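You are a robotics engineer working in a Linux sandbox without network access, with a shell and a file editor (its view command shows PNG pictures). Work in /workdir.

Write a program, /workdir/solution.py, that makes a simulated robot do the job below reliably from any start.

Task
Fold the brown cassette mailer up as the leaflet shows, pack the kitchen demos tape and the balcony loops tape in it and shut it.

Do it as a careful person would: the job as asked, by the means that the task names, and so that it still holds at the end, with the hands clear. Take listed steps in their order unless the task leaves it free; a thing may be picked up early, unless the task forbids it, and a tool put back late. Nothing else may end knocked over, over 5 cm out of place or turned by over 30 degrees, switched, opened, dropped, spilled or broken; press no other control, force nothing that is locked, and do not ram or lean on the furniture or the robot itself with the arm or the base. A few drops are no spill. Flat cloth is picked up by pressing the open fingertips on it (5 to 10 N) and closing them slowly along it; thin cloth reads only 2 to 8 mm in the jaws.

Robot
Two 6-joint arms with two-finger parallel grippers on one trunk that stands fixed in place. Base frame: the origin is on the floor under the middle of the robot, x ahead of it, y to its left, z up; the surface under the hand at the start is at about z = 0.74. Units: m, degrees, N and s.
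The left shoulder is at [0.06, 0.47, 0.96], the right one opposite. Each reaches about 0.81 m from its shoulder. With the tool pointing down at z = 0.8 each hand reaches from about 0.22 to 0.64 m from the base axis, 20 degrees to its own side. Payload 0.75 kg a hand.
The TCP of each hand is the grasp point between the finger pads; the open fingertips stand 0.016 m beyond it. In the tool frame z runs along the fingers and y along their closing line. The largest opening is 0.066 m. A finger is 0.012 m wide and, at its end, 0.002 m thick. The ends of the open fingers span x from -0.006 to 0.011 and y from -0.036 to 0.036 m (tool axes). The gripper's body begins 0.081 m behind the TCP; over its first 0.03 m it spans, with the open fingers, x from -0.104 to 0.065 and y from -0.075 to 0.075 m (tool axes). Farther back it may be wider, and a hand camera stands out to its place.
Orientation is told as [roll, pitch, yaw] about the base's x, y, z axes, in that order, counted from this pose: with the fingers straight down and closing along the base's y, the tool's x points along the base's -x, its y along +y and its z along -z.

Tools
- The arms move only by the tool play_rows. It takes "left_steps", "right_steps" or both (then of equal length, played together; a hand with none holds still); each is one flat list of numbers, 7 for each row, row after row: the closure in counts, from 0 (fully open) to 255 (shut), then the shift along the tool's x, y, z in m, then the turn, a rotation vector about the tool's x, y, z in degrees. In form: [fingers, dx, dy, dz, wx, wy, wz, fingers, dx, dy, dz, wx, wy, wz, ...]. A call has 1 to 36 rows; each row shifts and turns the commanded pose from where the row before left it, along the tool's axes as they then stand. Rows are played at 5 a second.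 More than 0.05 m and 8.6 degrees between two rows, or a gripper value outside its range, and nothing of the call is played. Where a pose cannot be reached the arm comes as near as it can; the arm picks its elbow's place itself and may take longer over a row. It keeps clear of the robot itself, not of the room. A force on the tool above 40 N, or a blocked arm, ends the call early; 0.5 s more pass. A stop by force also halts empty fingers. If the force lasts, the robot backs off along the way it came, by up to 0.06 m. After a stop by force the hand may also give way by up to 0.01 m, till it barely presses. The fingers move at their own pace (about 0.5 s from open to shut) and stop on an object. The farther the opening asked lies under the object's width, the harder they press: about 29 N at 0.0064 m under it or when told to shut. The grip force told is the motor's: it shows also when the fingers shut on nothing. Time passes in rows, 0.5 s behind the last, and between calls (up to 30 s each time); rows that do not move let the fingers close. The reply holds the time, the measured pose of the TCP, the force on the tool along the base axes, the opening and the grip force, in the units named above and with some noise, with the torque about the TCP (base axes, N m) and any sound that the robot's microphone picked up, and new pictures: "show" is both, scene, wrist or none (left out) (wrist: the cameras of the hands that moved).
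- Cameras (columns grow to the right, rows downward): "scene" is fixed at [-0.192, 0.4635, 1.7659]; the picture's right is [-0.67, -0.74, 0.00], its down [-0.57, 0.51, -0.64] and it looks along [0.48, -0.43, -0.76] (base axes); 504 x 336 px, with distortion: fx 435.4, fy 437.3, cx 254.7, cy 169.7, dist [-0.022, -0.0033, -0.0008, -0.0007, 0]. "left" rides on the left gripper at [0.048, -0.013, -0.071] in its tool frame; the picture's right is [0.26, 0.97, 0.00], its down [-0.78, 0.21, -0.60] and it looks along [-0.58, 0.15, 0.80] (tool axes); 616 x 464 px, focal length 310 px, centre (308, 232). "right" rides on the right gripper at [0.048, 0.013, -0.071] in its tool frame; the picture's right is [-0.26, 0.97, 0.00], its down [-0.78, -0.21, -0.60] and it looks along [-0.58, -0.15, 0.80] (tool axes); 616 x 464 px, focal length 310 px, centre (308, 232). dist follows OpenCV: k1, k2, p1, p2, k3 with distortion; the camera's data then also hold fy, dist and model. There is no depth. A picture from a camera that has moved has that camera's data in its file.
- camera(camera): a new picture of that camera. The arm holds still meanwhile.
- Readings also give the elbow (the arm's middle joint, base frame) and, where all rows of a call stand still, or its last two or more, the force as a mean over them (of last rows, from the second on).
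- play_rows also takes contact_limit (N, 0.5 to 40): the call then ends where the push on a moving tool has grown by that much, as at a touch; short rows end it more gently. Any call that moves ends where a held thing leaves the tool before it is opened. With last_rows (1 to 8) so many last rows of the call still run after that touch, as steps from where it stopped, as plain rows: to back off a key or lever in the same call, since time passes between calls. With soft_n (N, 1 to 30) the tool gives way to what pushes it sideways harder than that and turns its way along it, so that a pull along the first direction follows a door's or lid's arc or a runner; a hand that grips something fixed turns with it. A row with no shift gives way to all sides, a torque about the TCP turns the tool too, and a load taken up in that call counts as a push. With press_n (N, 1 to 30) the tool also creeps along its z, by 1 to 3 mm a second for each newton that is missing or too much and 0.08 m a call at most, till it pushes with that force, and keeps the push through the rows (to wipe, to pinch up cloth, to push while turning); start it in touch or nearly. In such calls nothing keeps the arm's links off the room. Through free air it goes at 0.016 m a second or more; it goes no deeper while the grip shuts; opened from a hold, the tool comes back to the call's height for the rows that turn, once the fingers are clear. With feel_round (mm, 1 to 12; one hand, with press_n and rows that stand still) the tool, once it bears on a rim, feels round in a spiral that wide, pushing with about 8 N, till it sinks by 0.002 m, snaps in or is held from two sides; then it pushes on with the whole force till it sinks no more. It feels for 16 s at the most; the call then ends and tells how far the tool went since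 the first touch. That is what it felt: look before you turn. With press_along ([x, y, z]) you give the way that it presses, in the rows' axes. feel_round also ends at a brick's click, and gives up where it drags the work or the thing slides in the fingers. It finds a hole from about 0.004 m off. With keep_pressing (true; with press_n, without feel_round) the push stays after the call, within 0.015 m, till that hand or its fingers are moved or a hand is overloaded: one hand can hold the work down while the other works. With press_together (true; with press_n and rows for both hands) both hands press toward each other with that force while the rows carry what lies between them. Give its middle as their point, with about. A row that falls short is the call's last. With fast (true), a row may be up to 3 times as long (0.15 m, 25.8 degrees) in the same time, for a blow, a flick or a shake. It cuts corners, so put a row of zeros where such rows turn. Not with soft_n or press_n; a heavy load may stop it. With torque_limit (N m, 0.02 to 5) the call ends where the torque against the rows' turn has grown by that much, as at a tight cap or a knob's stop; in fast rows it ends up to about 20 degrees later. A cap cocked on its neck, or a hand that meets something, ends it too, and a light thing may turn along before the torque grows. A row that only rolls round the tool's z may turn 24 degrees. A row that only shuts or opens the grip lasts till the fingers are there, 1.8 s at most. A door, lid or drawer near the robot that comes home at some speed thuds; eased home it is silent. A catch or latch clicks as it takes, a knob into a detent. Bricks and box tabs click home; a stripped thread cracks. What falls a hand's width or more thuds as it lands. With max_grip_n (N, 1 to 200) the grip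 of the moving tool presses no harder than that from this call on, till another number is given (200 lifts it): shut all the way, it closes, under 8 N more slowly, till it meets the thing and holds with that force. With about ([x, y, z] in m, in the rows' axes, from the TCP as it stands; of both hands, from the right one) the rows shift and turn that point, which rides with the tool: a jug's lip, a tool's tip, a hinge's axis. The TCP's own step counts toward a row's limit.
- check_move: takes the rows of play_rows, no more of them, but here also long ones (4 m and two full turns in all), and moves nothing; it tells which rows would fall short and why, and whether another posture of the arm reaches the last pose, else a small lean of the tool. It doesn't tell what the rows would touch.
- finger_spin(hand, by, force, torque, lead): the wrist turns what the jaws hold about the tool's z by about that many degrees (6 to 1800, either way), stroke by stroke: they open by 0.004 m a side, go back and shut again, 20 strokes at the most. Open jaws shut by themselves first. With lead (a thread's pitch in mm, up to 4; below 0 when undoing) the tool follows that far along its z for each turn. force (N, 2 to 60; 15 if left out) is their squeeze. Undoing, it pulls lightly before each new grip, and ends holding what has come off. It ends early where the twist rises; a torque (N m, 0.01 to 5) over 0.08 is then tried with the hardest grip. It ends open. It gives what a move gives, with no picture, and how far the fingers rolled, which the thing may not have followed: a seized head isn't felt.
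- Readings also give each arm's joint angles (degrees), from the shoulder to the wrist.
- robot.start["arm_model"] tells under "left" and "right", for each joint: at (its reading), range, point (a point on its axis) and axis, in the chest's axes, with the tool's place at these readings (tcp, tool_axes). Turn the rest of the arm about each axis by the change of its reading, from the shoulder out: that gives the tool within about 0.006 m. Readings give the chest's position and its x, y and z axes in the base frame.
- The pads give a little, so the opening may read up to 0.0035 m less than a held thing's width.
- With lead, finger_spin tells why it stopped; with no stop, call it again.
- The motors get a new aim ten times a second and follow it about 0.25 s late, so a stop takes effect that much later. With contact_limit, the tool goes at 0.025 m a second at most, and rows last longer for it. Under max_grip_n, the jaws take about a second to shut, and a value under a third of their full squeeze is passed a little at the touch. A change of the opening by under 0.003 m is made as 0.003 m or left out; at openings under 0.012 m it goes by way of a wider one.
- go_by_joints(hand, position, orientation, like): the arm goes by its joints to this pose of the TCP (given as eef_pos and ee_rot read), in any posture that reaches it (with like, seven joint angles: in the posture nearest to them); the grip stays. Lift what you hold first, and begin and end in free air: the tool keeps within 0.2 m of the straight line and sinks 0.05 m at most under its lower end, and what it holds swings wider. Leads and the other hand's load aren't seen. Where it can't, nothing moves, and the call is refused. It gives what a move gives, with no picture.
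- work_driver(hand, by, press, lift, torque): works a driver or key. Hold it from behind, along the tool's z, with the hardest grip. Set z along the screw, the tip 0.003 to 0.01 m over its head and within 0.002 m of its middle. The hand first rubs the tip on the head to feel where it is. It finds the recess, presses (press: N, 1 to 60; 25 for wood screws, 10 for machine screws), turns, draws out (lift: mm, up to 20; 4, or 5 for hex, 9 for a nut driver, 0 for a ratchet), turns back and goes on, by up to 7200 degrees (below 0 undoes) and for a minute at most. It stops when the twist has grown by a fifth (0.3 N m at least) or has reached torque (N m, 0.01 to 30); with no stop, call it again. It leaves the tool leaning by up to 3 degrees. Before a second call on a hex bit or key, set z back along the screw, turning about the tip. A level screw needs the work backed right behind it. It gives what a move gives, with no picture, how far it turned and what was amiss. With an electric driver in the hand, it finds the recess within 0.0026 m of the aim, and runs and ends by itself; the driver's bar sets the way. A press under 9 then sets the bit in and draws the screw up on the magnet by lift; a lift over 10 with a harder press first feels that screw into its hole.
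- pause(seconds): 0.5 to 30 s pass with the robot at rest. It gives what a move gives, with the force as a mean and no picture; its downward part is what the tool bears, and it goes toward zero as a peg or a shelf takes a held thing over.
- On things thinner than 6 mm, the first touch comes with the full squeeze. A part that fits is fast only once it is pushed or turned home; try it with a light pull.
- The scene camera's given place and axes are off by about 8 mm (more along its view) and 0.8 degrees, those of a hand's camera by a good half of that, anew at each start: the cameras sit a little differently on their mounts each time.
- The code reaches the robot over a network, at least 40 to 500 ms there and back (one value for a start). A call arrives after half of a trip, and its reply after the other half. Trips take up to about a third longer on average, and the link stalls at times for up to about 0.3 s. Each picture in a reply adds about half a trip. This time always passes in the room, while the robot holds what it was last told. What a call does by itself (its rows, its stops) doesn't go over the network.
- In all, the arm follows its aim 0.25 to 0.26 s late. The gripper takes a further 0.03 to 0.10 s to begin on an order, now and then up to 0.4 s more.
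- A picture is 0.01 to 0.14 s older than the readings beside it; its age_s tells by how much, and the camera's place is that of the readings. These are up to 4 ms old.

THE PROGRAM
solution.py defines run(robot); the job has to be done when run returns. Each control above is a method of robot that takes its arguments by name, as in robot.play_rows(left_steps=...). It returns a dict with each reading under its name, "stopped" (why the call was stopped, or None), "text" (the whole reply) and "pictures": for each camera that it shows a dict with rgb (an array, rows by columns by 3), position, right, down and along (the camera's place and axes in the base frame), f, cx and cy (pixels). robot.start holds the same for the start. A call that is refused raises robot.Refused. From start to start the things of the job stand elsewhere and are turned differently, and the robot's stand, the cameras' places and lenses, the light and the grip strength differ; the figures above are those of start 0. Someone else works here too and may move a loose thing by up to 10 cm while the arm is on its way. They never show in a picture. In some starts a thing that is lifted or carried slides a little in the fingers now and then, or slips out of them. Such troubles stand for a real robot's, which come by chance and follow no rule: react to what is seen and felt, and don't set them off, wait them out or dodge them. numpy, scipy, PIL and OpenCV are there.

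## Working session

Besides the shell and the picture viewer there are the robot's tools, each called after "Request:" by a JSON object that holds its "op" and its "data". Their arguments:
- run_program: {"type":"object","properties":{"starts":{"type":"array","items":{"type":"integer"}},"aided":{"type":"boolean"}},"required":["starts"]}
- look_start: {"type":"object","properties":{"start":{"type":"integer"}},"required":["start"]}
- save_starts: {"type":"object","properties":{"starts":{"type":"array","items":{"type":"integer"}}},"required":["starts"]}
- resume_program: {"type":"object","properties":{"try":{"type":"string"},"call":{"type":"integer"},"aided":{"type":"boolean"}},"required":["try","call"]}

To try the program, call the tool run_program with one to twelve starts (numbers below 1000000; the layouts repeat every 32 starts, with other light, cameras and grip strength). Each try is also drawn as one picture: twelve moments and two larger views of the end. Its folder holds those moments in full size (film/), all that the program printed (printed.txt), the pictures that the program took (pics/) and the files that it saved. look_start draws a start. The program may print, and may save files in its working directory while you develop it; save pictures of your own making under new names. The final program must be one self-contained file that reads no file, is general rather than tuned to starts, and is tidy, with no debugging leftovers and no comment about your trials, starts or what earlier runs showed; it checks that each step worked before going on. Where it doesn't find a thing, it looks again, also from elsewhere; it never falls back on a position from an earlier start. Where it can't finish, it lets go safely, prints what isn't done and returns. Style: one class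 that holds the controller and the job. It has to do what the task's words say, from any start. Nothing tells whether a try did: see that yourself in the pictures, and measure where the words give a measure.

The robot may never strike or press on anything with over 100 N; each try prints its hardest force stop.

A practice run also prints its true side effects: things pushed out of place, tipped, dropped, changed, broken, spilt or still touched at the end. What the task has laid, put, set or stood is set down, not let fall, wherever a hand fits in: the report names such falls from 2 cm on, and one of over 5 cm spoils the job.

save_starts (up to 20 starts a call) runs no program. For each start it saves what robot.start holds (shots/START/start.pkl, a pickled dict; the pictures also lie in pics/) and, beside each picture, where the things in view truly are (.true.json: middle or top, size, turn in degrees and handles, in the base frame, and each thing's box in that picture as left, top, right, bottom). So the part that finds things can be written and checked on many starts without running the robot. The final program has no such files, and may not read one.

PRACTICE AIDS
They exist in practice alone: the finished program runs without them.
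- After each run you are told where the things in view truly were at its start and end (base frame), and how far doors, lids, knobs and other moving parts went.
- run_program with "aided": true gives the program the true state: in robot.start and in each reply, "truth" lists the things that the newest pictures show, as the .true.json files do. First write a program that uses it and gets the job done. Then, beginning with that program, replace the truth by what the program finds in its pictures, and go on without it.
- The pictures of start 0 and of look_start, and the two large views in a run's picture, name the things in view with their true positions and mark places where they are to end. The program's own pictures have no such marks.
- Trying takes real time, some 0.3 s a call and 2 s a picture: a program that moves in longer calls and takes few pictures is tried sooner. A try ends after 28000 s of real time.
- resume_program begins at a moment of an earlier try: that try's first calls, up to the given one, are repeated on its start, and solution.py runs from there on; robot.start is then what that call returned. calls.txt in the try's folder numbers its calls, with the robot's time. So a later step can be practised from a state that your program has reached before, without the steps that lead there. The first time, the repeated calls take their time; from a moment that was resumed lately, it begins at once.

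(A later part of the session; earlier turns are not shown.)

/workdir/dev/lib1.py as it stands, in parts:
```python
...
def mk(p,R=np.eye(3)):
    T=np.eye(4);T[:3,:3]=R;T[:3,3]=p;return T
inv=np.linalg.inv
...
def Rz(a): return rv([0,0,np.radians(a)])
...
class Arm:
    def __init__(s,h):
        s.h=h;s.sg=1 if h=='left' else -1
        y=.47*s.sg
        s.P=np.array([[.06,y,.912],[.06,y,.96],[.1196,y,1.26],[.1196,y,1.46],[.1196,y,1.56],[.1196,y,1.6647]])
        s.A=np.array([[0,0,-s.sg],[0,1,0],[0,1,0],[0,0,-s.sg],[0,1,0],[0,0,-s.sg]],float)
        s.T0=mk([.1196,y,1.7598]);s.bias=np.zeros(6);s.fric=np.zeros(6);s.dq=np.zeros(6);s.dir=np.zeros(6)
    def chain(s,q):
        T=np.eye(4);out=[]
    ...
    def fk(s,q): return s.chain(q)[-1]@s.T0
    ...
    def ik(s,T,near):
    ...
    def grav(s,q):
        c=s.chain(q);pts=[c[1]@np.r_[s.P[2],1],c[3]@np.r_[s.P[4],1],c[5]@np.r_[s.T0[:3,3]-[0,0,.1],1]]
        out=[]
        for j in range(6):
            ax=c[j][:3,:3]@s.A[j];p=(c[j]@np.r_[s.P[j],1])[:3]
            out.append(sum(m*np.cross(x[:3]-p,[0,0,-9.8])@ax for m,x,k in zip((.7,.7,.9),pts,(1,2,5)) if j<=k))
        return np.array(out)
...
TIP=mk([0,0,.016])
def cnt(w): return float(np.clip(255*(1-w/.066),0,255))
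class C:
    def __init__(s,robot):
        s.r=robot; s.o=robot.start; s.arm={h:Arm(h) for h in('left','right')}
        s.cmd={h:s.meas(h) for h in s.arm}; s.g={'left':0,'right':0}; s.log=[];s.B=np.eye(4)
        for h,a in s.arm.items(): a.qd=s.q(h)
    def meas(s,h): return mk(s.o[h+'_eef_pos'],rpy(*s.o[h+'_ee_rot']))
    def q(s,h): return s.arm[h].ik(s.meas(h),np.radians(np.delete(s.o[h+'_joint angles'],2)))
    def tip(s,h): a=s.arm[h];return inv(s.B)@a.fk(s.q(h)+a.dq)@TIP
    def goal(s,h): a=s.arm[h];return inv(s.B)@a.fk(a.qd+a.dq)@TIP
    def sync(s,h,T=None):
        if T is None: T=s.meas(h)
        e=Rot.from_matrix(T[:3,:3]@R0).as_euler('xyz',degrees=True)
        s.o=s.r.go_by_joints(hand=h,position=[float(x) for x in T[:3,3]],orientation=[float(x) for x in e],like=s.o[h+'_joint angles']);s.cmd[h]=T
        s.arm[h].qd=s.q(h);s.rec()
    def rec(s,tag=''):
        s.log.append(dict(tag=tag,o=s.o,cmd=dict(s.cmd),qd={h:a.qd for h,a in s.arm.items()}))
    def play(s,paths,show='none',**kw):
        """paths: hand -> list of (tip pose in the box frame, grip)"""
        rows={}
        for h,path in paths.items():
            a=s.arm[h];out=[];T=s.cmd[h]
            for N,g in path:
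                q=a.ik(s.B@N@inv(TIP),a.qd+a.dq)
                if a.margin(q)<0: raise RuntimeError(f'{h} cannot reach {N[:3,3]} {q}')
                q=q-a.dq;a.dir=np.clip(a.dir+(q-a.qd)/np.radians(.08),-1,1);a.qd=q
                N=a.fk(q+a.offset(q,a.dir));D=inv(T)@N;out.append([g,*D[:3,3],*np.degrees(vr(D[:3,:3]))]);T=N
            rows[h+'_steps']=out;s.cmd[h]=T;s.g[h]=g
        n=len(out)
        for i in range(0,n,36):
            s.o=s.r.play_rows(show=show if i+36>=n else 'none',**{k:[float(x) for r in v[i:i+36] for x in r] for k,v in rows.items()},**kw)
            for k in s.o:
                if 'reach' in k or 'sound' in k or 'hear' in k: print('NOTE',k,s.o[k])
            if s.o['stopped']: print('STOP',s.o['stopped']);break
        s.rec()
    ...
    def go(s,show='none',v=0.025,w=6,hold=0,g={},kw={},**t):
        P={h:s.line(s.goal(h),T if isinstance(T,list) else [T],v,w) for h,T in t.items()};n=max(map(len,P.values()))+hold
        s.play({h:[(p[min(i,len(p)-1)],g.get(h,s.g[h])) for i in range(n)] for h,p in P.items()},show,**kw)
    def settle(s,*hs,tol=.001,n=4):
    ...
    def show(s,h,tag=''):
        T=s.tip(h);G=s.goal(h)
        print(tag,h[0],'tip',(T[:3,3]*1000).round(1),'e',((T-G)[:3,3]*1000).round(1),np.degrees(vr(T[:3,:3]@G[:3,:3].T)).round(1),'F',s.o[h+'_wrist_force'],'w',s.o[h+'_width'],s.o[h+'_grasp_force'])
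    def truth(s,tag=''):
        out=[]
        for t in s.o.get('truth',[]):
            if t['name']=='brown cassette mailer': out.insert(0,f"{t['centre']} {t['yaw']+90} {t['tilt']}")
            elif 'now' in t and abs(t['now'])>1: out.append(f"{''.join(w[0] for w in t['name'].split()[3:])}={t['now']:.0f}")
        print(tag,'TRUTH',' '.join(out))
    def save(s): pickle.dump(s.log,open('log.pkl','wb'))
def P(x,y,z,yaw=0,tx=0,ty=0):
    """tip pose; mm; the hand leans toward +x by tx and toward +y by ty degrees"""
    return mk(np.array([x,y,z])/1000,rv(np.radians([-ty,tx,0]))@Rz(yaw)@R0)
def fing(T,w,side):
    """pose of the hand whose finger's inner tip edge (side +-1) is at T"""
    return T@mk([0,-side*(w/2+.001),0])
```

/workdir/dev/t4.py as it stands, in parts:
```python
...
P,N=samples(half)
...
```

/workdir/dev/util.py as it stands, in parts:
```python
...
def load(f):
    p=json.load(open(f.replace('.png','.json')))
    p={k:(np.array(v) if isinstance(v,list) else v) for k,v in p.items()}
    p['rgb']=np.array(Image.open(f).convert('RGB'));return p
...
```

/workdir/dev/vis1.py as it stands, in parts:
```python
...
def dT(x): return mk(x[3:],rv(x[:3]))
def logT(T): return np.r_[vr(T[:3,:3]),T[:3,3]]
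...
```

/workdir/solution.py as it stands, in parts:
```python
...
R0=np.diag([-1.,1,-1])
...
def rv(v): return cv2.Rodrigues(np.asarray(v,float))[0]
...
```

```bash
cd /workdir; cat > dev/t12.py <<'E'
import sys;sys.path.insert(0,'dev')
exec(open('dev/lib1.py').read());exec(open('dev/vis1.py').read())
D=pickle.load(open('dev/views.pkl','rb'))
def fit(V,h,terms,verbose=True):
    a=Arm(h);V=[v for v in V if v['h']==h]
    feats=dict(c=lambda v:np.ones(6),g=lambda v:a.grav(v['q']),d=lambda v:v['dir'],s=lambda v:np.tanh(a.grav(v['q'])/.05),q=lambda v:v['q']-V[0]['q'],sin=lambda v:np.sin(v['q']),cos=lambda v:np.cos(v['q']))
    F=[np.array([feats[t](v) for t in terms if t in feats]) for v in V];n=len(F[0])
    tr=V[0]['tr'][0];B0=mk([*tr['centre'][:2],.74],Rz(tr['yaw']+90))
    def Bs(x):
        B=B0@mk([x[0],x[1],x[2]],Rz(np.degrees(x[3])))
        return B
    def pred(x,v,f): return a.fk(v['q']+(f*x[10:].reshape(n,6)).sum(0))
    def err(x): return [logT(v['CT']@dT(x[4:10]*('m' in terms))@inv(pred(x,v,f))@Bs(x)@inv(v['T'])) for v,f in zip(V,F)]
    W=[np.linalg.cholesky(inv(inv(v['I'])*1.5**2+np.diag([.001]*3+[.0003]*3)**2)).T for v in V]
    fn=lambda x:np.r_[np.concatenate([w@e for w,e in zip(W,err(x))]),x[:4]/[.003,.003,.001 if 'z' not in terms else .01,.01],x[4:10]/.003,x[10:]/.05]
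    r=least_squares(fn,np.zeros(10+6*n),x_scale=.01);x=r.x
    E=np.array([(inv(Bs(x))@pred(x,v,f)@TIP-inv(v['T'])@v['CT']@dT(x[4:10]*('m' in terms))@TIP)[:3,3] for v,f in zip(V,F)])*1000
    print(h[0],terms,'chi',round(r.cost*2,1),'tip rms',np.sqrt((E**2).mean(0)),'B',x[:4]*[1000,1000,1000,57.3],'m',x[4:10]*1000 if 'm' in terms else '',*[np.degrees(k) for k in x[10:].reshape(n,6)])
    return x
if __name__=='__main__':
  for st in D:
    for h in('left','right'):
        print(st)
        for terms in(['c'],['c','z'],['c','m'],['c','g'],['c','d'],['c','s'],['c','q'],['c','g','d']): fit(D[st]['V'],h,terms)
E
time python3 dev/t12.py
```

```text
2
l ['c'] chi 53.4 tip rms [0.31 0.24 0.83] B [-1.62  1.73  0.23  0.06] m  [-0.76 -0.04  0.02  1.92  0.71  1.33]
l ['c', 'z'] chi 53.3 tip rms [0.31 0.24 0.83] B [-1.64  1.74  0.32  0.06] m  [-0.76 -0.05  0.03  1.92  0.72  1.34]
l ['c', 'm'] chi 29.6 tip rms [0.2  0.53 0.57] B [-1.01  0.64 -0.84  0.11] m [-0.9   1.75  0.08  0.74 -0.23 -1.03] [-0.78  0.04 -0.01  1.92  0.6   1.33]
l ['c', 'g'] chi 45.9 tip rms [0.29 0.22 0.68] B [-1.85  1.78  0.58  0.11] m  [-0.72 -0.33 -0.06  1.87  0.68  1.44] [-0.    0.02  0.05 -0.16  0.21  0.  ]
l ['c', 'd'] chi 47.2 tip rms [0.29 0.28 0.84] B [-1.54  1.82  0.2   0.02] m  [-0.77 -0.01 -0.03  1.9   0.76  1.34] [ 0.01  0.02  0.02  0.01 -0.03  0.07]
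l ['c', 's'] chi 50.6 tip rms [0.3  0.24 0.77] B [-1.42  1.52  0.19  0.05] m  [-0.74  0.   -0.01  1.91  0.71  1.33] [ 0.    0.   -0.01 -0.05  0.01  0.  ]
l ['c', 'q'] chi 35.2 tip rms [0.24 0.18 0.66] B [-1.67  1.82 -0.91  0.06] m  [-0.74  0.05  0.13  1.91  0.54  1.24] [-0.09 -0.02 -0.07  0.16 -0.12  0.11]
l ['c', 'g', 'd'] chi 41.5 tip rms [0.27 0.24 0.68] B [-2.    2.03  0.58  0.1 ] m  [-0.72 -0.42 -0.1   1.87  0.69  1.47] [ 0.    0.03  0.06 -0.09  0.17  0.  ] [ 0.01 -0.    0.01 -0.01 -0.01  0.07]
2
r ['c'] chi 143.5 tip rms [1.11 1.69 0.85] B [ 1.39 -0.67 -1.73  0.57] m  [-0.07  0.37 -0.35  0.36 -0.21  0.67]
r ['c', 'z'] chi 139.2 tip rms [1.1  1.72 0.89] B [ 1.42 -0.68 -2.5   0.58] m  [-0.07  0.46 -0.37  0.36 -0.25  0.67]
r ['c', 'm'] chi 34.8 tip rms [0.24 0.73 0.91] B [ 1.2   0.67 -0.45  0.29] m [-0.28  2.45 -0.06  1.26  1.1   0.  ] [ 0.04  0.2  -0.15  0.39 -0.33  0.95]
r ['c', 'g'] chi 131.8 tip rms [1.06 1.59 0.77] B [ 1.21 -0.77 -1.21  0.52] m  [-0.05  0.22 -0.77  0.36 -0.27  0.72] [ 0.    0.    0.13 -0.25 -0.59  0.  ]
r ['c', 'd'] chi 129.7 tip rms [1.   1.72 0.83] B [ 0.92 -1.55 -1.46  0.55] m  [-0.08  0.2  -0.14  0.35 -0.22  0.68] [ 0.04 -0.04 -0.08 -0.04 -0.03  0.08]
r ['c', 's'] chi 122.4 tip rms [1.02 1.54 0.77] B [ 1.54 -0.23 -1.35  0.55] m  [-0.06  0.19 -0.17  0.37 -0.25  0.68] [ 0.    0.19 -0.17 -0.13 -0.07  0.  ]
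r ['c', 'q'] chi 102.5 tip rms [0.98 1.31 0.79] B [ 1.07 -0.69 -2.33  0.46] m  [ 0.08  0.22  0.05  0.4  -0.61  0.81] [-0.38 -0.14 -0.14  0.04  0.33  0.01]
r ['c', 'g', 'd'] chi 93.9 tip rms [0.89 1.52 0.66] B [ 0.44 -1.69 -1.36  0.41] m  [-0.02 -0.27 -0.78  0.3  -0.36  0.86] [-0.    0.04  0.22 -0.72 -1.09  0.  ] [ 0.05 -0.06 -0.01 -0.11 -0.05  0.19]
5
l ['c'] chi 109.1 tip rms [0.93 1.74 0.78] B [-0.56  3.77 -0.46  0.08] m  [-0.38  0.23  0.02  0.34  0.89 -1.41]
l ['c', 'z'] chi 108.8 tip rms [0.93 1.75 0.76] B [-0.54  3.76 -0.72  0.08] m  [-0.39  0.28  0.01  0.34  0.88 -1.43]
l ['c', 'm'] chi 33.2 tip rms [0.53 1.03 0.67] B [-1.02  1.32 -0.61  0.24] m [-3.25  3.54 -0.08  0.58 -1.16 -1.93] [-0.34  0.21 -0.21  0.4   0.94 -1.25]
l ['c', 'g'] chi 84.2 tip rms [0.82 1.62 0.67] B [-0.55  5.8   0.24  0.06] m  [-0.51 -0.53  0.06  0.4   0.68 -1.61] [ 0.    0.05  0.13  0.32 -0.4   0.  ]
l ['c', 'd'] chi 74.4 tip rms [0.66 1.55 0.6 ] B [-0.37  4.19 -0.29  0.03] m  [-0.41  0.17  0.09  0.34  0.85 -1.52] [-0.08 -0.04 -0.08 -0.03 -0.04  0.02]
l ['c', 's'] chi 98.9 tip rms [0.88 1.63 0.8 ] B [-0.42  4.2   0.01  0.04] m  [-0.43  0.06  0.08  0.34  0.82 -1.51] [-0.    0.06  0.08 -0.03 -0.09  0.  ]
l ['c', 'q'] chi 61.6 tip rms [0.64 1.43 0.55] B [-0.3   3.79 -1.15  0.01] m  [-0.48  0.26  0.18  0.36  0.7  -1.55] [-0.46 -0.29 -0.36 -0.08 -0.01  0.03]
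l ['c', 'g', 'd'] chi 70.4 tip rms [0.66 1.61 0.57] B [-0.52  4.96  0.14  0.06] m  [-0.45 -0.28  0.12  0.39  0.84 -1.54] [ 0.    0.04  0.05  0.22 -0.11  0.  ] [-0.07 -0.04 -0.03 -0.03 -0.01  0.02]
5
r ['c'] chi 119.5 tip rms [1.04 0.97 1.01] B [-1.57 -2.12 -0.78  0.21] m  [-0.33  0.51 -0.18  0.2   0.71 -1.75]
r ['c', 'z'] chi 118.4 tip rms [1.03 0.97 0.99] B [-1.47 -2.05 -1.49  0.22] m  [-0.32  0.6  -0.22  0.2   0.67 -1.77]
r ['c', 'm'] chi 75.5 tip rms [0.99 0.74 1.03] B [-1.59 -2.96 -1.91  0.45] m [-1.7   0.85  0.13 -0.85  0.64 -0.57] [-0.34  0.57 -0.18  0.14  0.72 -2.  ]
r ['c', 'g'] chi 75.3 tip rms [0.8  0.82 0.71] B [-1.77 -2.47 -0.28  0.26] m  [-0.27  0.38 -3.68 -0.03  0.65 -1.69] [ 0.   -0.    0.79 -0.38 -0.09  0.  ]
r ['c', 'd'] chi 106.4 tip rms [1.07 0.9  0.91] B [-1.3  -2.1  -1.6   0.28] m  [-0.32  0.67 -0.35  0.15  0.7  -1.8 ] [-0.02 -0.04 -0.06 -0.05 -0.03  0.04]
r ['c', 's'] chi 109.8 tip rms [1.06 0.84 1.04] B [-1.67 -2.55 -0.57  0.31] m  [-0.35  0.25 -0.12  0.17  0.75 -1.83] [ 0.    0.25 -0.12  0.02  0.12  0.  ]
r ['c', 'q'] chi 90.0 tip rms [0.97 0.75 1.03] B [-1.91 -2.48 -1.04  0.22] m  [-0.29  0.42  0.01  0.23  0.55 -1.88] [-0.04 -0.15 -0.31  0.34 -0.31  0.08]
r ['c', 'g', 'd'] chi 65.9 tip rms [0.77 0.69 0.68] B [-1.91 -2.71 -0.55  0.29] m  [-0.26  0.4  -3.77 -0.07  0.62 -1.71] [ 0.   -0.    0.82 -0.36  0.12  0.  ] [-0.01 -0.    0.02 -0.06  0.04  0.04]
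8
l ['c'] chi 94.7 tip rms [1.21 1.21 0.73] B [-2.97  5.17 -1.25 -0.1 ] m  [-0.47  0.39  0.04 -0.63  1.56  2.7 ]
l ['c', 'z'] chi 92.4 tip rms [1.21 1.23 0.72] B [-2.99  5.3  -1.88 -0.12] m  [-0.47  0.46  0.05 -0.63  1.52  2.66]
l ['c', 'm'] chi 41.7 tip rms [0.93 0.97 0.53] B [-2.94  4.19 -1.49  0.05] m [ 0.29  0.53  0.18  1.15 -0.37 -1.7 ] [-0.48  0.14  0.21 -0.67  1.53  2.87]
l ['c', 'g'] chi 68.1 tip rms [1.13 1.16 0.64] B [-3.57  5.65 -0.92 -0.02] m  [-0.44  0.1  -1.28 -0.64  1.46  2.8 ] [-0.    0.01  0.39  0.03 -0.23  0.  ]
l ['c', 'd'] chi 72.5 tip rms [1.11 1.   0.76] B [-2.63  4.45 -1.28 -0.07] m  [-0.42  0.47 -0.03 -0.6   1.45  2.77] [-0.04 -0.09 -0.08  0.06  0.04  0.01]
l ['c', 's'] chi 91.7 tip rms [1.21 1.18 0.73] B [-3.13  5.45 -1.1  -0.11] m  [-0.48  0.16  0.06 -0.62  1.53  2.67] [ 0.    0.16  0.06  0.01 -0.05  0.  ]
l ['c', 'q'] chi 61.9 tip rms [1.12 0.65 0.76] B [-3.12  4.87 -1.27 -0.01] m  [-0.53  0.18  0.44 -0.54  1.3   2.74] [-0.3  -0.5  -0.55 -0.06 -0.26 -0.02]
l ['c', 'g', 'd'] chi 45.5 tip rms [1.09 1.03 0.7 ] B [-3.25  5.11 -1.13 -0.02] m  [-0.4   0.12 -1.38 -0.58  1.4   2.84] [0.   0.02 0.39 0.23 0.07 0.  ] [-0.05 -0.12 -0.1   0.08  0.    0.03]
8
r ['c'] chi 113.2 tip rms [1.05 0.91 0.64] B [ 0.7   0.04 -0.36  0.23] m  [-0.13 -0.08  0.    0.89 -0.53  2.11]
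r ['c', 'z'] chi 113.0 tip rms [1.04 0.91 0.64] B [ 0.73  0.08 -0.68  0.24] m  [-0.13 -0.04 -0.02  0.89 -0.54  2.11]
r ['c', 'm'] chi 35.6 tip rms [0.67 0.66 0.47] B [-0.19  0.84  0.01 -0.19] m [ 1.19  4.84 -0.17  0.33 -0.69  0.26] [-0.01 -0.09  0.07  0.9  -0.54  2.64]
r ['c', 'g'] chi 97.1 tip rms [1.   0.88 0.78] B [ 0.42 -0.41 -0.3   0.21] m  [-0.17  0.05  0.55  0.97 -0.59  2.07] [ 0.   -0.02 -0.09  0.19 -0.57  0.  ]
r ['c', 'd'] chi 96.8 tip rms [0.96 0.93 0.67] B [ 0.76  0.34 -0.5   0.21] m  [-0.13  0.01 -0.15  0.88 -0.46  2.16] [ 0.01  0.02  0.06 -0.07  0.04 -0.02]
r ['c', 's'] chi 99.4 tip rms [1.03 0.83 0.64] B [ 0.26 -0.31  0.01  0.14] m  [-0.13 -0.13  0.13  0.94 -0.66  2.18] [-0.   -0.13  0.13  0.01 -0.11  0.  ]
r ['c', 'q'] chi 95.4 tip rms [1.05 0.9  0.78] B [ 0.58 -0.2  -1.36  0.23] m  [-0.18 -0.01  0.08  1.01 -0.63  2.  ] [-0.13 -0.05  0.12 -0.16  0.27  0.06]
r ['c', 'g', 'd'] chi 85.1 tip rms [0.92 0.88 0.72] B [ 0.43  0.05 -0.42  0.14] m  [-0.14 -0.25  0.71  0.94 -0.56  2.18] [ 0.    0.02 -0.15  0.08 -0.56  0.  ] [ 0.    0.    0.06 -0.08  0.03 -0.01]
real	0m12.666s
user	0m12.783s
sys	0m0.052s
```

```bash
cd /workdir; cat > dev/t13.py <<'E'
import sys;sys.path.insert(0,'dev')
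from t12 import *
for st in D:
  for h in('left','right'):
    x=fit(D[st]['V'],h,['c','m']);a=Arm(h)
    tr=[v for v in D[st]['V'] if v['h']==h][0]['tr'][0];B=mk([*tr['centre'][:2],.74],Rz(tr['yaw']+90))@mk(x[:3],Rz(np.degrees(x[3])))
    f=lambda q:(inv(B)@a.fk(q+x[10:])@inv(dT(x[4:10]))@TIP)[2,3]*1000
    print([(round(f(qd),1),round(f(q),1),F[2]) for q,qd,F in D[st]['touch'][h]][-5:])
E
python3 dev/t13.py | sed 's/np.float64//g'
```

```text
l ['c', 'm'] chi 29.6 tip rms [0.2  0.53 0.57] B [-1.01  0.64 -0.84  0.11] m [-0.9   1.75  0.08  0.74 -0.23 -1.03] [-0.78  0.04 -0.01  1.92  0.6   1.33]
[((11.0), (9.3), 1.8), ((8.0), (6.5), 1.8), ((5.0), (5.9), 2.7), ((2.0), (2.9), 3.1), ((-1.0), (2.8), 5.3)]
r ['c', 'm'] chi 34.8 tip rms [0.24 0.73 0.91] B [ 1.2   0.67 -0.45  0.29] m [-0.28  2.45 -0.06  1.26  1.1   0.  ] [ 0.04  0.2  -0.15  0.39 -0.33  0.95]
[((9.5), (8.5), 2.7), ((6.4), (5.3), 1.3), ((3.4), (3.7), 1.2), ((0.4), (2.7), 2.3), ((-2.6), (2.3), 5.5)]
l ['c', 'm'] chi 33.2 tip rms [0.53 1.03 0.67] B [-1.02  1.32 -0.61  0.24] m [-3.25  3.54 -0.08  0.58 -1.16 -1.93] [-0.34  0.21 -0.21  0.4   0.94 -1.25]
[((9.3), (7.3), 2.3), ((6.3), (4.5), 2.2), ((3.3), (3.0), 3.0), ((0.3), (1.1), 6.0), ((-2.7), (1.0), 13.6)]
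r ['c', 'm'] chi 75.5 tip rms [0.99 0.74 1.03] B [-1.59 -2.96 -1.91  0.45] m [-1.7   0.85  0.13 -0.85  0.64 -0.57] [-0.34  0.57 -0.18  0.14  0.72 -2.  ]
[((12.1), (16.9), 1.6)]
l ['c', 'm'] chi 41.7 tip rms [0.93 0.97 0.53] B [-2.94  4.19 -1.49  0.05] m [ 0.29  0.53  0.18  1.15 -0.37 -1.7 ] [-0.48  0.14  0.21 -0.67  1.53  2.87]
[((9.4), (8.9), 2.0), ((6.4), (7.2), 2.2), ((3.5), (3.5), 2.8), ((0.5), (2.4), 5.1), ((-2.5), (2.2), 6.9)]
r ['c', 'm'] chi 35.6 tip rms [0.67 0.66 0.47] B [-0.19  0.84  0.01 -0.19] m [ 1.19  4.84 -0.17  0.33 -0.69  0.26] [-0.01 -0.09  0.07  0.9  -0.54  2.64]
[((9.1), (8.9), 2.2), ((6.1), (5.0), 1.7), ((3.1), (3.3), 1.6), ((0.1), (2.7), 6.2), ((-2.9), (2.6), 9.5)]
```

```bash
cd /workdir; cat > dev/t14.py <<'E'
import sys;sys.path.insert(0,'dev')
from t12 import *
cal={}
for st in D:
  cal[st]={}
  for h in('left','right'):
    x=fit(D[st]['V'],h,['c','m']);a=Arm(h)
    V=[v for v in D[st]['V'] if v['h']==h];tr=V[0]['tr'][0];B=mk([*tr['centre'][:2],.74],Rz(tr['yaw']+90))
    cal[st][h]=dict(dq=x[10:],tool=inv(dT(x[4:10])),CT=V[0]['CT'],fix=B@inv(B@mk(x[:3],Rz(np.degrees(x[3])))))
  cal[st]['B']=B
pickle.dump(cal,open('dev/cal2.pkl','wb'))
E
python3 dev/t14.py >/dev/null
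python3 - <<'E'
s=open('/workdir/dev/lib1.py').read()
s=s.replace("s.dir=np.zeros(6)\n","s.dir=np.zeros(6);s.tool=np.eye(4);s.fix=np.eye(4)\n    def true(s,q): return s.fix@s.fk(q+s.dq)@s.tool@TIP\n    def solve(s,T,q):\n        q=s.ik(inv(s.fix)@T@inv(s.tool@TIP),q+s.dq);return None if q is None else q-s.dq\n",1)
s=s.replace("def tip(s,h): a=s.arm[h];return inv(s.B)@a.fk(s.q(h)+a.dq)@TIP","def tip(s,h): return inv(s.B)@s.arm[h].true(s.q(h))")
s=s.replace("def goal(s,h): a=s.arm[h];return inv(s.B)@a.fk(a.qd+a.dq)@TIP","def goal(s,h): return inv(s.B)@s.arm[h].true(s.arm[h].qd)")
s=s.replace("q=a.ik(s.B@N@inv(TIP),a.qd+a.dq)","q=a.solve(s.B@N,a.qd)").replace("q=q-a.dq;a.dir","a.dir")
s=s.replace("            s.o=s.r.play_rows(","            s.n+=1;s.o=s.r.play_rows(").replace("        s.o=s.r.go_by_joints(","        s.n+=1;s.o=s.r.go_by_joints(").replace("s.log=[];","s.log=[];s.n=0;")
s=s.replace("if 'reach' in k or 'sound' in k or 'hear' in k: print('NOTE',k,s.o[k])","if k not in KEYS: print('NOTE',s.n,k,s.o[k])")
s=s.replace("class C:","KEYS={'clock','stopped','text','pictures','truth','chest position','chest axes'}|{h+'_'+k for h in('left','right') for k in('eef_pos','ee_rot','wrist_force','moment','width','grasp_force','joint angles','elbow')}\nclass C:")
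s=s.replace("    def save(s):","""    def mark(s,name):
        print('MARK',name,s.n);pickle.dump({k:v for k,v in s.__dict__.items() if k not in('r','o','log','arm')}|dict(arm={h:a.__dict__ for h,a in s.arm.items()}),open(name+'.pkl','wb'))
    def load(s,f):
        d=pickle.load(open('/workdir/runs/'+f+'.pkl','rb'))
        for h,a in d.pop('arm').items(): s.arm[h].__dict__.update(a)
        s.__dict__.update(d)
    def preset(s,st):
        cal=pickle.load(open('/workdir/dev/cal2.pkl','rb'))[st];s.B=cal['B']
        for h,a in s.arm.items(): a.__dict__.update(cal[h])
    def pic(s,cam='scene',tag=''):
        s.n+=1;o=s.r.camera(camera=cam);s.o={**s.o,**o};s.rec(tag);s.truth(tag)
    def save(s):""")
s=s.replace("print(tag,'TRUTH',' '.join(out))","print(s.n,tag,'T',' '.join(out))")
open('/workdir/dev/lib2.py','w').write(s)
E
cat > dev/e4.py <<'E'
def run(robot):
    c=C(robot);c.preset(2)
    try:
        c.sync('right');c.sync('left')
        H=lambda z:P(15,-50,z,90,0,-40)
        def L(th,r,w,lean=-12,y=40,ty=20):
            T=P(-52.5-r*np.cos(np.radians(th)),y,1.5+r*np.sin(np.radians(th)),-90,lean,ty)
            return fing(T,w,-np.sign(T[0,1]))
        w=.03
        c.go(right=H(60),left=mk([0,0,.06])@L(0,66,w),g=dict(right=255,left=cnt(w)))
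        c.go(right=H(8),left=mk([0,0,.008])@L(0,66,w),hold=1);c.settle('left','right')
        c.go(right=H(-2),left=mk([0,0,-.0015])@L(0,66,w),v=.003,hold=2,show='both');c.show('left');c.show('right');c.truth()
        c.go(left=mk([0,0,-.0015])@L(0,52,w),v=.003,hold=2,show='both');c.show('left');c.show('right');c.truth()
        c.go(left=[L(t,52,w) for t in range(3,46,3)],hold=2,show='both');c.show('left');c.show('right');c.truth()
        c.go(left=[L(t,52,w) for t in range(48,73,3)],hold=2,show='both');c.show('left');c.show('right');c.truth()
        c.go(left=L(72,72,w),v=.005,hold=2,show='both');c.truth()
        c.mark('a')
    finally: c.save()
E
cat dev/lib2.py dev/vis1.py dev/e4.py > solution.py
```

```text
(no output)
```

Request:
{"op": "run_program", "data": {"starts": [2], "aided": true}}

```text
start 2: the program ran to its end; ended at 25 s after 13 calls; force stops 0; side effects: tape mailer is still touched; picture: runs/011_start2/film.png
truly, at the start (base frame, m): brown cassette mailer middle [0.336, 0.035, 0.741], turned -94.0 degrees; kitchen demos tape middle [0.395, -0.265, 0.784], turned -97.0 degrees; brown cassette mailer inside top [0.34, 0.035, 0.743], turned -94.0 degrees; balcony loops tape middle [0.386, -0.344, 0.784], turned -97.0 degrees; tape stand middle [0.39, -0.304, 0.753], turned -97.0 degrees; brown cassette mailer front wall middle [0.255, 0.041, 0.741], turned to 0.0 degrees (shut 90.0, open 0.0); brown cassette mailer right inner wall middle [0.324, -0.141, 0.741], turned to 0.0 degrees (shut 90.0, open 0.0); brown cassette mailer right front ear middle [0.249, -0.062, 0.741], turned to -0.0 degrees (shut 90.0, open 0.0); brown cassette mailer right wall top middle [0.326, -0.109, 0.741], turned to 0.0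 degrees (shut 90.0, open 0.0); brown cassette mailer right outer wall middle [0.328, -0.077, 0.741], turned to -0.0 degrees (shut 90.0, open 0.0); brown cassette mailer back wall middle [0.417, 0.03, 0.741], turned to -0.0 degrees (shut 90.0, open 0.0); brown cassette mailer left front ear middle [0.263, 0.144, 0.741], turned to -0.0 degrees (shut 90.0, open 0.0); brown cassette mailer right back ear middle [0.409, -0.073, 0.741], turned to 0.0 degrees (shut 90.0, open 0.0); brown cassette mailer left outer wall middle [0.344, 0.148, 0.741], turned to -0.0 degrees (shut 90.0, open 0.0); brown cassette mailer left wall top middle [0.346, 0.18, 0.741], turned to 0.0 degrees (shut 90.0, open 0.0); brown cassette mailer left back ear middle [0.423, 0.133, 0.741], turned to 0.0 degrees (shut 90.0, open 0.0)
truly, at the end (base frame, m): brown cassette mailer middle [0.34, 0.041, 0.741], turned -94.0 degrees; kitchen demos tape middle [0.395, -0.265, 0.784], turned -97.0 degrees; brown cassette mailer inside top [0.344, 0.041, 0.743], turned -94.0 degrees; balcony loops tape middle [0.386, -0.344, 0.784], turned -97.0 degrees; brown cassette mailer right outer wall middle [0.332, -0.071, 0.741], turned to 0.0 degrees (shut 90.0, open 0.0); brown cassette mailer right back ear middle [0.413, -0.067, 0.742], turned to 0.0 degrees (shut 90.0, open 0.0); brown cassette mailer right wall top middle [0.33, -0.103, 0.742], turned to -0.0 degrees (shut 90.0, open 0.0); brown cassette mailer back wall middle [0.421, 0.036, 0.741], turned to 0.0 degrees (shut 90.0, open 0.0); brown cassette mailer right front ear middle [0.253, -0.056, 0.742], turned to 0.0 degrees (shut 90.0, open 0.0); brown cassette mailer front wall middle [0.259, 0.047, 0.742], turned to 0.2 degrees (shut 90.0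, open 0.0); brown cassette mailer left front ear middle [0.267, 0.15, 0.742], turned to -0.0 degrees (shut 90.0, open 0.0); brown cassette mailer right inner wall middle [0.327, -0.135, 0.742], turned to -0.0 degrees (shut 90.0, open 0.0); brown cassette mailer left outer wall middle [0.348, 0.154, 0.742], turned to 0.2 degrees (shut 90.0, open 0.0); brown cassette mailer left wall top middle [0.35, 0.186, 0.742], turned to -0.0 degrees (shut 90.0, open 0.0); brown cassette mailer right lid wing middle [0.495, -0.063, 0.742], turned to 0.0 degrees (shut 90.0, open 0.0); brown cassette mailer lid middle [0.501, 0.03, 0.742], turned to -0.0 degrees (shut 90.0, open 0.0)
truly, parts that move: brown cassette mailer front wall turns from 90 (shut) to 0 (open) degrees: 0 at the start, 0 to 0.2 on the way, 0.2 at the end; brown cassette mailer right inner wall turns from 90 (shut) to 0 (open) degrees: 0 at the start, 0 to 0 on the way, -0 at the end; brown cassette mailer right front ear turns from 90 (shut) to 0 (open) degrees: -0 at the start, -0 to -0 on the way, 0 at the end; brown cassette mailer right wall top turns from 90 (shut) to 0 (open) degrees: 0 at the start, 0 to 0 on the way, -0 at the end; brown cassette mailer right outer wall turns from 90 (shut) to 0 (open) degrees: -0 at the start, -0 to -0 on the way, 0 at the end; brown cassette mailer back wall turns from 90 (shut) to 0 (open) degrees: -0 at the start, -0 to -0 on the way, 0 at the end; brown cassette mailer left front ear turns from 90 (shut) to 0 (open) degrees: -0 at the start, -0 to -0 on the way, -0 at the end; brown cassette mailer right back ear turns from 90 (shut) to 0 (open) degrees: 0 at the start, 0 to 0 on the way, 0 at the end
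ight joints allow a turn about the tool's z of [290.0, -60.0]
NOTE 7 left hand out of reach, approached as far as the arm can row 1 (row 1: the arm would meet the robot's body; short by 0.016 m and 3.0 degrees)
NOTE 7 left joints allow a turn about the tool's z of [0.0, 0.0]
NOTE 7 right joints allow a turn about the tool's z of [280.0, -60.0]
NOTE 8 left hand out of reach, approached as far as the arm can row 1 (row 1: the arm would meet the robot's body; short by 0.016 m and 3.0 degrees)
NOTE 8 left joints allow a turn about the tool's z of [0.0, 0.0]
NOTE 8 right joints allow a turn about the tool's z of [280.0, -60.0]
NOTE 9 left_mean force [0.15, -0.1, 2.3]
NOTE 9 right_mean force [-5.0, -8.18, 16.52]
NOTE 9 left joints allow a turn about the tool's z of [0.0, 0.0]
NOTE 9 right joints allow a turn about the tool's z of [290.0, -60.0]
 l tip [-101.8   40.4   33.1] e [ 1.  -0.2 29.8] [0.4 1.2 3.6] F [-0.8, 0.2, 2.6] w 0.0299 0.0
 r tip [ 17.6 -45.4   9.3] e [ 2.6  4.6 11.3] [ 0.9 -0.6  0.3] F [-4.6, -8.0, 16.1] w 0.0 23.0
9  T [0.339, 0.04, 0.741] -4.0 0
NOTE 10 left hand out of reach, approached as far as the arm can row 1 (row 1: the arm would meet the robot's body; short by 0.004 m and 1.0 degrees)
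NOTE 10 left joints allow a turn about the tool's z of [0.0, 0.0]
 l tip [-100.7   40.7   33. ] e [-11.8   0.2  29.7] [0.3 1.2 3.6] F [-0.2, 0.3, 2.8] w 0.0299 0.1
 r tip [ 17.7 -45.1   9.3] e [ 2.7  4.9 11.3] [ 0.9 -0.6  0.3] F [-5.3, -7.5, 16.1] w 0.0 23.3
10  T [0.339, 0.041, 0.741] -4.0 0
NOTE 11 left_mean force [-0.37, 0.51, -3.83]
NOTE 11 right_mean force [-3.83, -6.77, 14.76]
NOTE 11 left joints allow a turn about the tool's z of [150.0, -190.0]
 l tip [-69.9  44.6  61.3] e [ 3.7  4.  19.8] [ 2.  -0.6  4.4] F [-1.1, 0.6, -4.5] w 0.0299 0.0
 r tip [ 18.3 -44.5   9.1] e [ 3.3  5.5 11.1] [ 1.  -0.7  0.2] F [-3.8, -6.6, 14.2] w 0.0 22.6
11  T [0.34, 0.041, 0.741] -4.0 0
NOTE 12 left_mean force [-0.59, 1.24, -1.59]
NOTE 12 right_mean force [-3.72, -6.33, 15.38]
NOTE 12 left joints allow a turn about the tool's z of [150.0, -200.0]
 l tip [-46.6  51.1  69.9] e [ 6.3 10.6 15.6] [ 3.  -1.4  5.1] F [-0.3, 2.0, -0.9] w 0.0299 0.2
 r tip [ 18.4 -44.2   9.1] e [ 3.4  5.8 11.1] [ 1.  -0.7  0.2] F [-3.6, -6.2, 14.7] w 0.0 22.7
12  T [0.34, 0.041, 0.741] -4.0 0
NOTE 13 left_mean force [0.26, 0.39, -3.49]
NOTE 13 right_mean force [-3.57, -6.45, 15.17]
NOTE 13 left joints allow a turn about the tool's z of [150.0, -200.0]
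13  T [0.34, 0.041, 0.741] -4.0 0
MARK a 13
```

```bash
cd /workdir; ls runs/011_start2/film runs/011_start2/pics | tr '\n' ' '; head -c 2500 runs/011_start2/printed.txt; python3 -c "
from PIL import Image
print(Image.open('runs/011_start2/film.png').size)"
```

```text
runs/011_start2/film: 00_0s.png 01_7s.png 02_7s.png 03_12s.png 04_14s.png 05_15s.png 06_15s.png 07_19s.png 08_22s.png 09_24s.png 10_24s.png 11_25s.png  runs/011_start2/pics: 000_left.json 000_left.png 000_right.json 000_right.png 000_scene.json 000_scene.png 011_left.json 011_left.png 011_right.json 011_right.png 011_scene.json 011_scene.png 012_left.json 012_left.png 012_scene.json 012_scene.png 013_left.json 013_left.png 013_scene.json 013_scene.png 014_left.json 014_left.png 014_scene.json 014_scene.png 015_left.json 015_left.png 015_scene.json 015_scene.png NOTE 3 left hand out of reach, approached as far as the arm can row 17 (row 17: the arm would meet the robot's body; short by 0.01 m and 4.0 degrees)
NOTE 3 left joints allow a turn about the tool's z of [150.0, -190.0]
NOTE 3 right joints allow a turn about the tool's z of [270.0, -80.0]
NOTE 4 left hand out of reach, approached as far as the arm can row 3 (row 3: the arm would meet the robot's body; short by 0.012 m and 0.0 degrees)
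NOTE 4 left joints allow a turn about the tool's z of [0.0, 0.0]
NOTE 4 right joints allow a turn about the tool's z of [280.0, -60.0]
NOTE 5 left hand out of reach, approached as far as the arm can row 1 (row 1: the arm would meet the robot's body; short by 0.018 m and 2.0 degrees)
NOTE 5 left joints allow a turn about the tool's z of [0.0, 0.0]
NOTE 5 right joints allow a turn about the tool's z of [280.0, -60.0]
NOTE 6 left hand out of reach, approached as far as the arm can row 1 (row 1: the arm would meet the robot's body; short by 0.017 m and 3.0 degrees)
NOTE 6 left joints allow a turn about the tool's z of [0.0, 0.0]
NOTE 6 right joints allow a turn about the tool's z of [290.0, -60.0]
NOTE 7 left hand out of reach, approached as far as the arm can row 1 (row 1: the arm would meet the robot's body; short by 0.016 m and 3.0 degrees)
NOTE 7 left joints allow a turn about the tool's z of [0.0, 0.0]
NOTE 7 right joints allow a turn about the tool's z of [280.0, -60.0]
NOTE 8 left hand out of reach, approached as far as the arm can row 1 (row 1: the arm would meet the robot's body; short by 0.016 m and 3.0 degrees)
NOTE 8 left joints allow a turn about the tool's z of [0.0, 0.0]
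NOTE 8 right joints allow a turn about the tool's z of [280.0, -60.0]
NOTE 9 left_mean force [0.15, -0.1, 2.3]
NOTE 9 right_mean force [-5.0, -8.18, 16.52]
NOTE 9 left joints allow a turn about the tool's z of [0.0, 0.0]
NOTE 9 right joints allow a turn about the tool's z of [290.0, -60.0]
 l tip [-101.8   40.4   33.1] e [ 1.  -0.2 29.8] [0.4 1.2 3.6] F [-0.8, 0.2, 2.6] w 0.0299 0.0
 r tip [ 17.6 -45.4   9.3] e [ 2.6  4.6 11.3] [ 0.9 -0.6  0.3] F [-4.6, -8.0, 16.1] w 0.0 23.0
9  T [0.339, 0.04, 0.741] -4.0 0
NOTE 10 left hand out of reach, approached as far as the arm can row 1 (row 1: the arm would meet the robot's body; short by 0.004 m and 1.0 degrees)
NOTE 10 left joints allow a turn about the tool's z of [0.0, 0.0]
 l tip [-100.7   40.7   33. ] e [-11.8   0.2  29.7] [0.3 1.2 3.6] F [-0.2, 0.3, 2.8] w 0.0299 0.1
 r tip [ 17.7 -45.1   9.3] e [ 2(1280, 1000)
```

View /workdir/runs/011_start2/film.png

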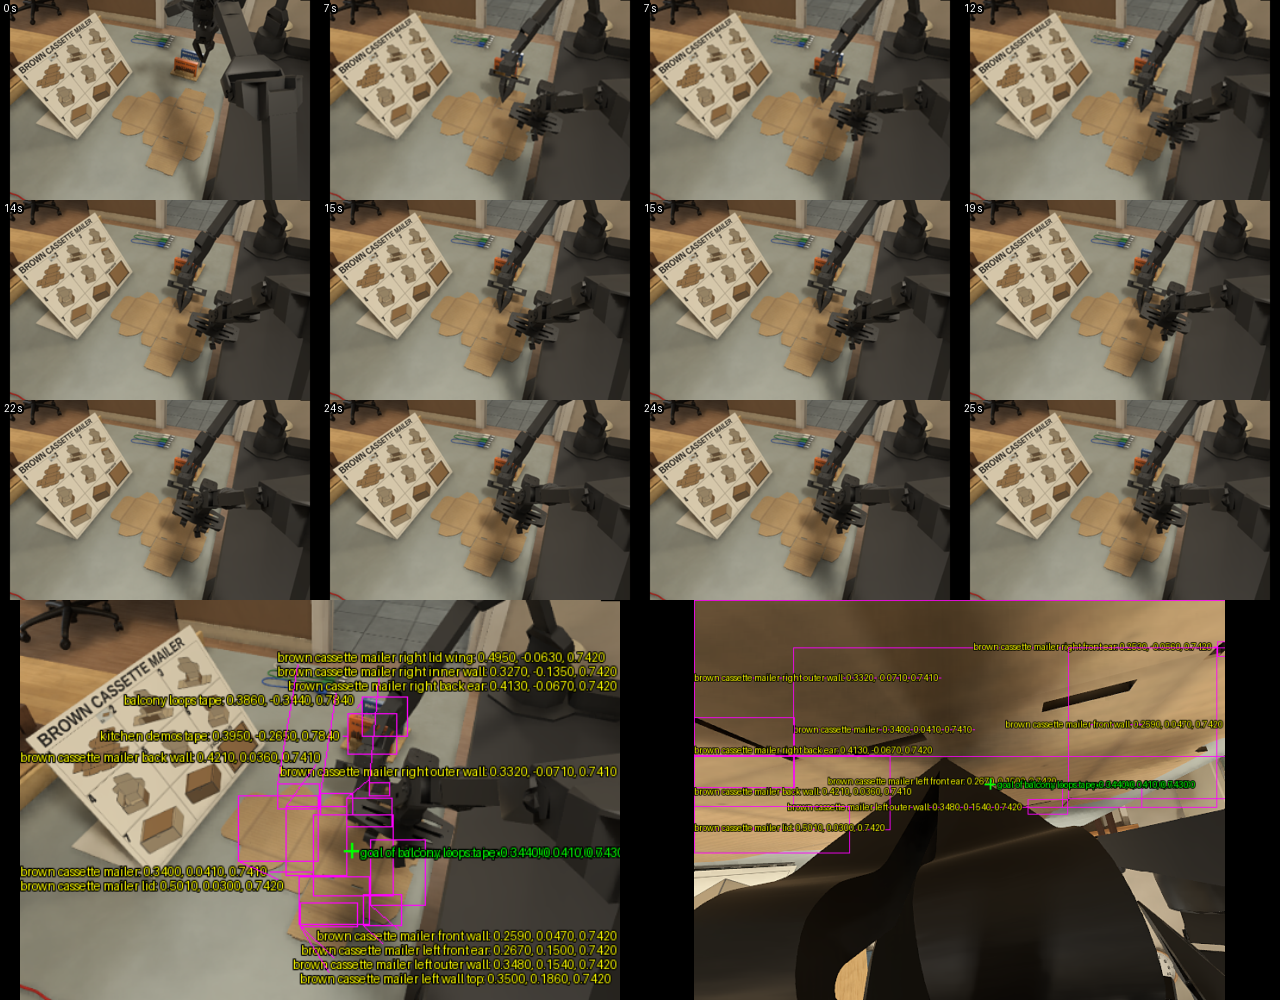

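```bash
cd /workdir; python3 -c "
from PIL import Image
a=Image.open('runs/011_start2/pics/011_scene.png');print(a.size);a=a.crop((250,80,450,260)).resize((800,720),Image.LANCZOS).point(lambda v:255*(v/255)**.6)
b=Image.open('runs/011_start2/pics/011_left.png').point(lambda v:255*(v/255)**.6)
W=Image.new('RGB',(1416,720));W.paste(a,(0,0));W.paste(b,(800,0));W.save('m.png')"
```

```text
(504, 336)
```

View /workdir/m.png

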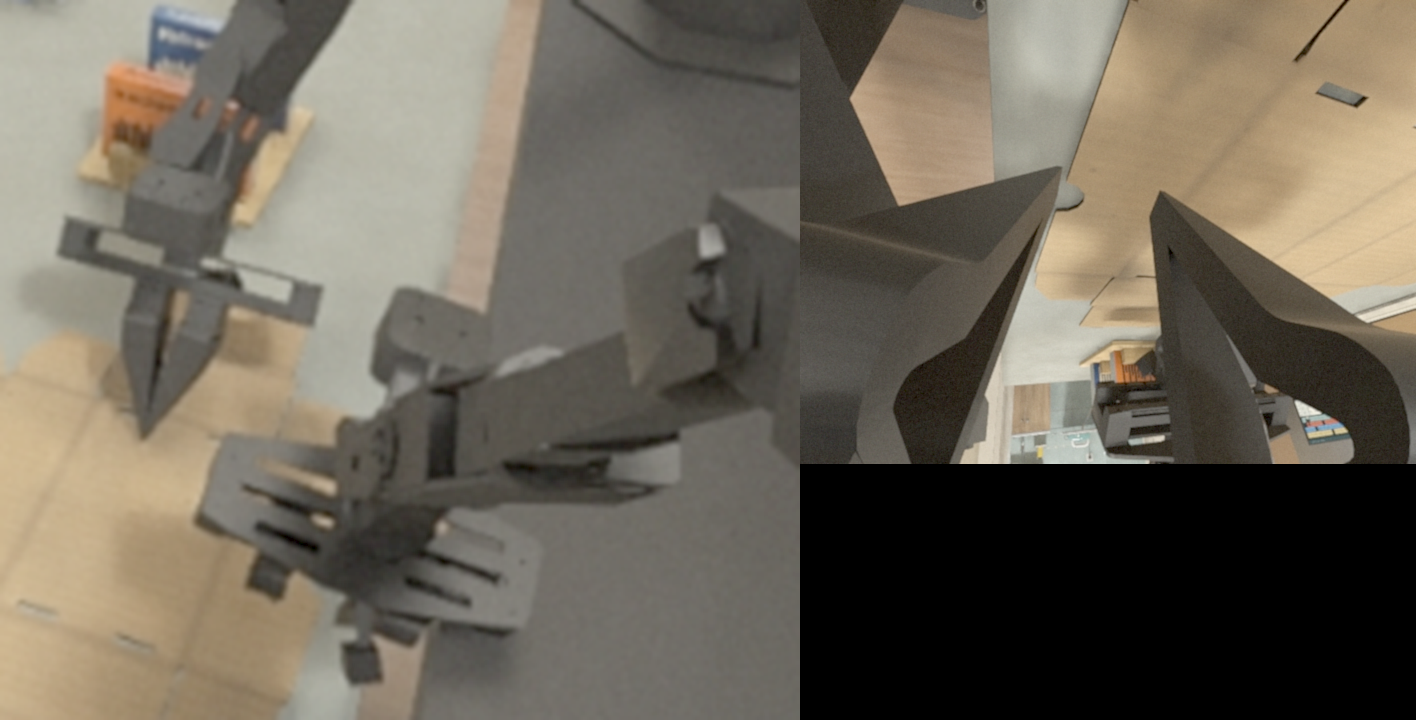

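```bash
cd /workdir; sed -i "s/if k not in KEYS: print/if k not in KEYS and 'joints allow' not in k and 'mean force' not in k: print/" dev/lib2.py
cat > dev/e5.py <<'E'
def run(robot):
    c=C(robot);c.preset(2);c.B=np.eye(4)
    try:
        c.sync('right');c.sync('left')
        L=lambda yaw:P(380,100,800,yaw,0,0)
        # right camera looks along +y, slightly down
        R=rv([np.radians(105),0,0])@Rz(-90)@R0
        c.go(right=mk([.37,-.12,.96],R),left=L(-90),g=dict(left=cnt(.03)))
        for yaw in(-180,-135,-90,-45,0,45,90):
            c.go(left=L(yaw),hold=2,w=8);c.pic('right')
            c.log[-1]['T']={h:c.tip(h) for h in c.arm}
    finally: c.save()
E
cat dev/lib2.py dev/vis1.py dev/e5.py > solution.py
cat > /tmp/t.py <<'E'
exec(open('dev/lib2.py').read())
a=Arm('right')
for ang in (60,75,90,105):
  for yaw in (-90,90):
    R=rv([np.radians(ang),0,0])@Rz(yaw)@R0
    T=mk([.37,-.12,.96],R);q=a.solve(T,np.radians([38,0,90,0,90,38]));print(ang,yaw,np.degrees(q),R@[-.58,-.15,.8],(T@inv(TIP)@[.048,.013,-.071,1]))
E
python3 /tmp/t.py
```

```text
60 -90 [ 27.75   9.6  116.79  77.97  51.59  65.39] [-0.15  0.4  -0.9 ] [ 0.38 -0.17  1.05  1.  ]
60 90 [  27.75    9.6   116.79   77.97   51.59 -114.61] [0.15 0.98 0.1 ] [ 0.36 -0.22  0.96  1.  ]
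75 -90 [ 24.54  15.   121.75  97.45  62.39  44.7 ] [-0.15  0.62 -0.77] [ 0.38 -0.19  1.03  1.  ]
75 90 [ 24.54  15.   121.75 -82.55 -62.39  44.7 ] [0.15 0.92 0.35] [ 0.36 -0.22  0.94  1.  ]
90 -90 [ 23.41  23.47 123.47 109.94  77.48  30.85] [-0.15  0.8  -0.58] [ 0.38 -0.21  1.01  1.  ]
90 90 [ 23.41  23.47 123.47 -70.06 -77.48  30.85] [0.15 0.8  0.58] [ 0.36 -0.21  0.91  1.  ]
105 -90 [ 24.54  33.62 121.75 118.27  93.9   22.34] [-0.15  0.92 -0.35] [ 0.38 -0.22  0.98  1.  ]
105 90 [ 24.54  33.62 121.75 -61.73 -93.9   22.34] [0.15 0.62 0.77] [ 0.36 -0.19  0.89  1.  ]
```

```bash
cd /workdir; sed -i 's/P(380,100,800/P(370,100,890/' dev/e5.py; cat dev/lib2.py dev/vis1.py dev/e5.py > solution.py
```

```text
(no output)
```

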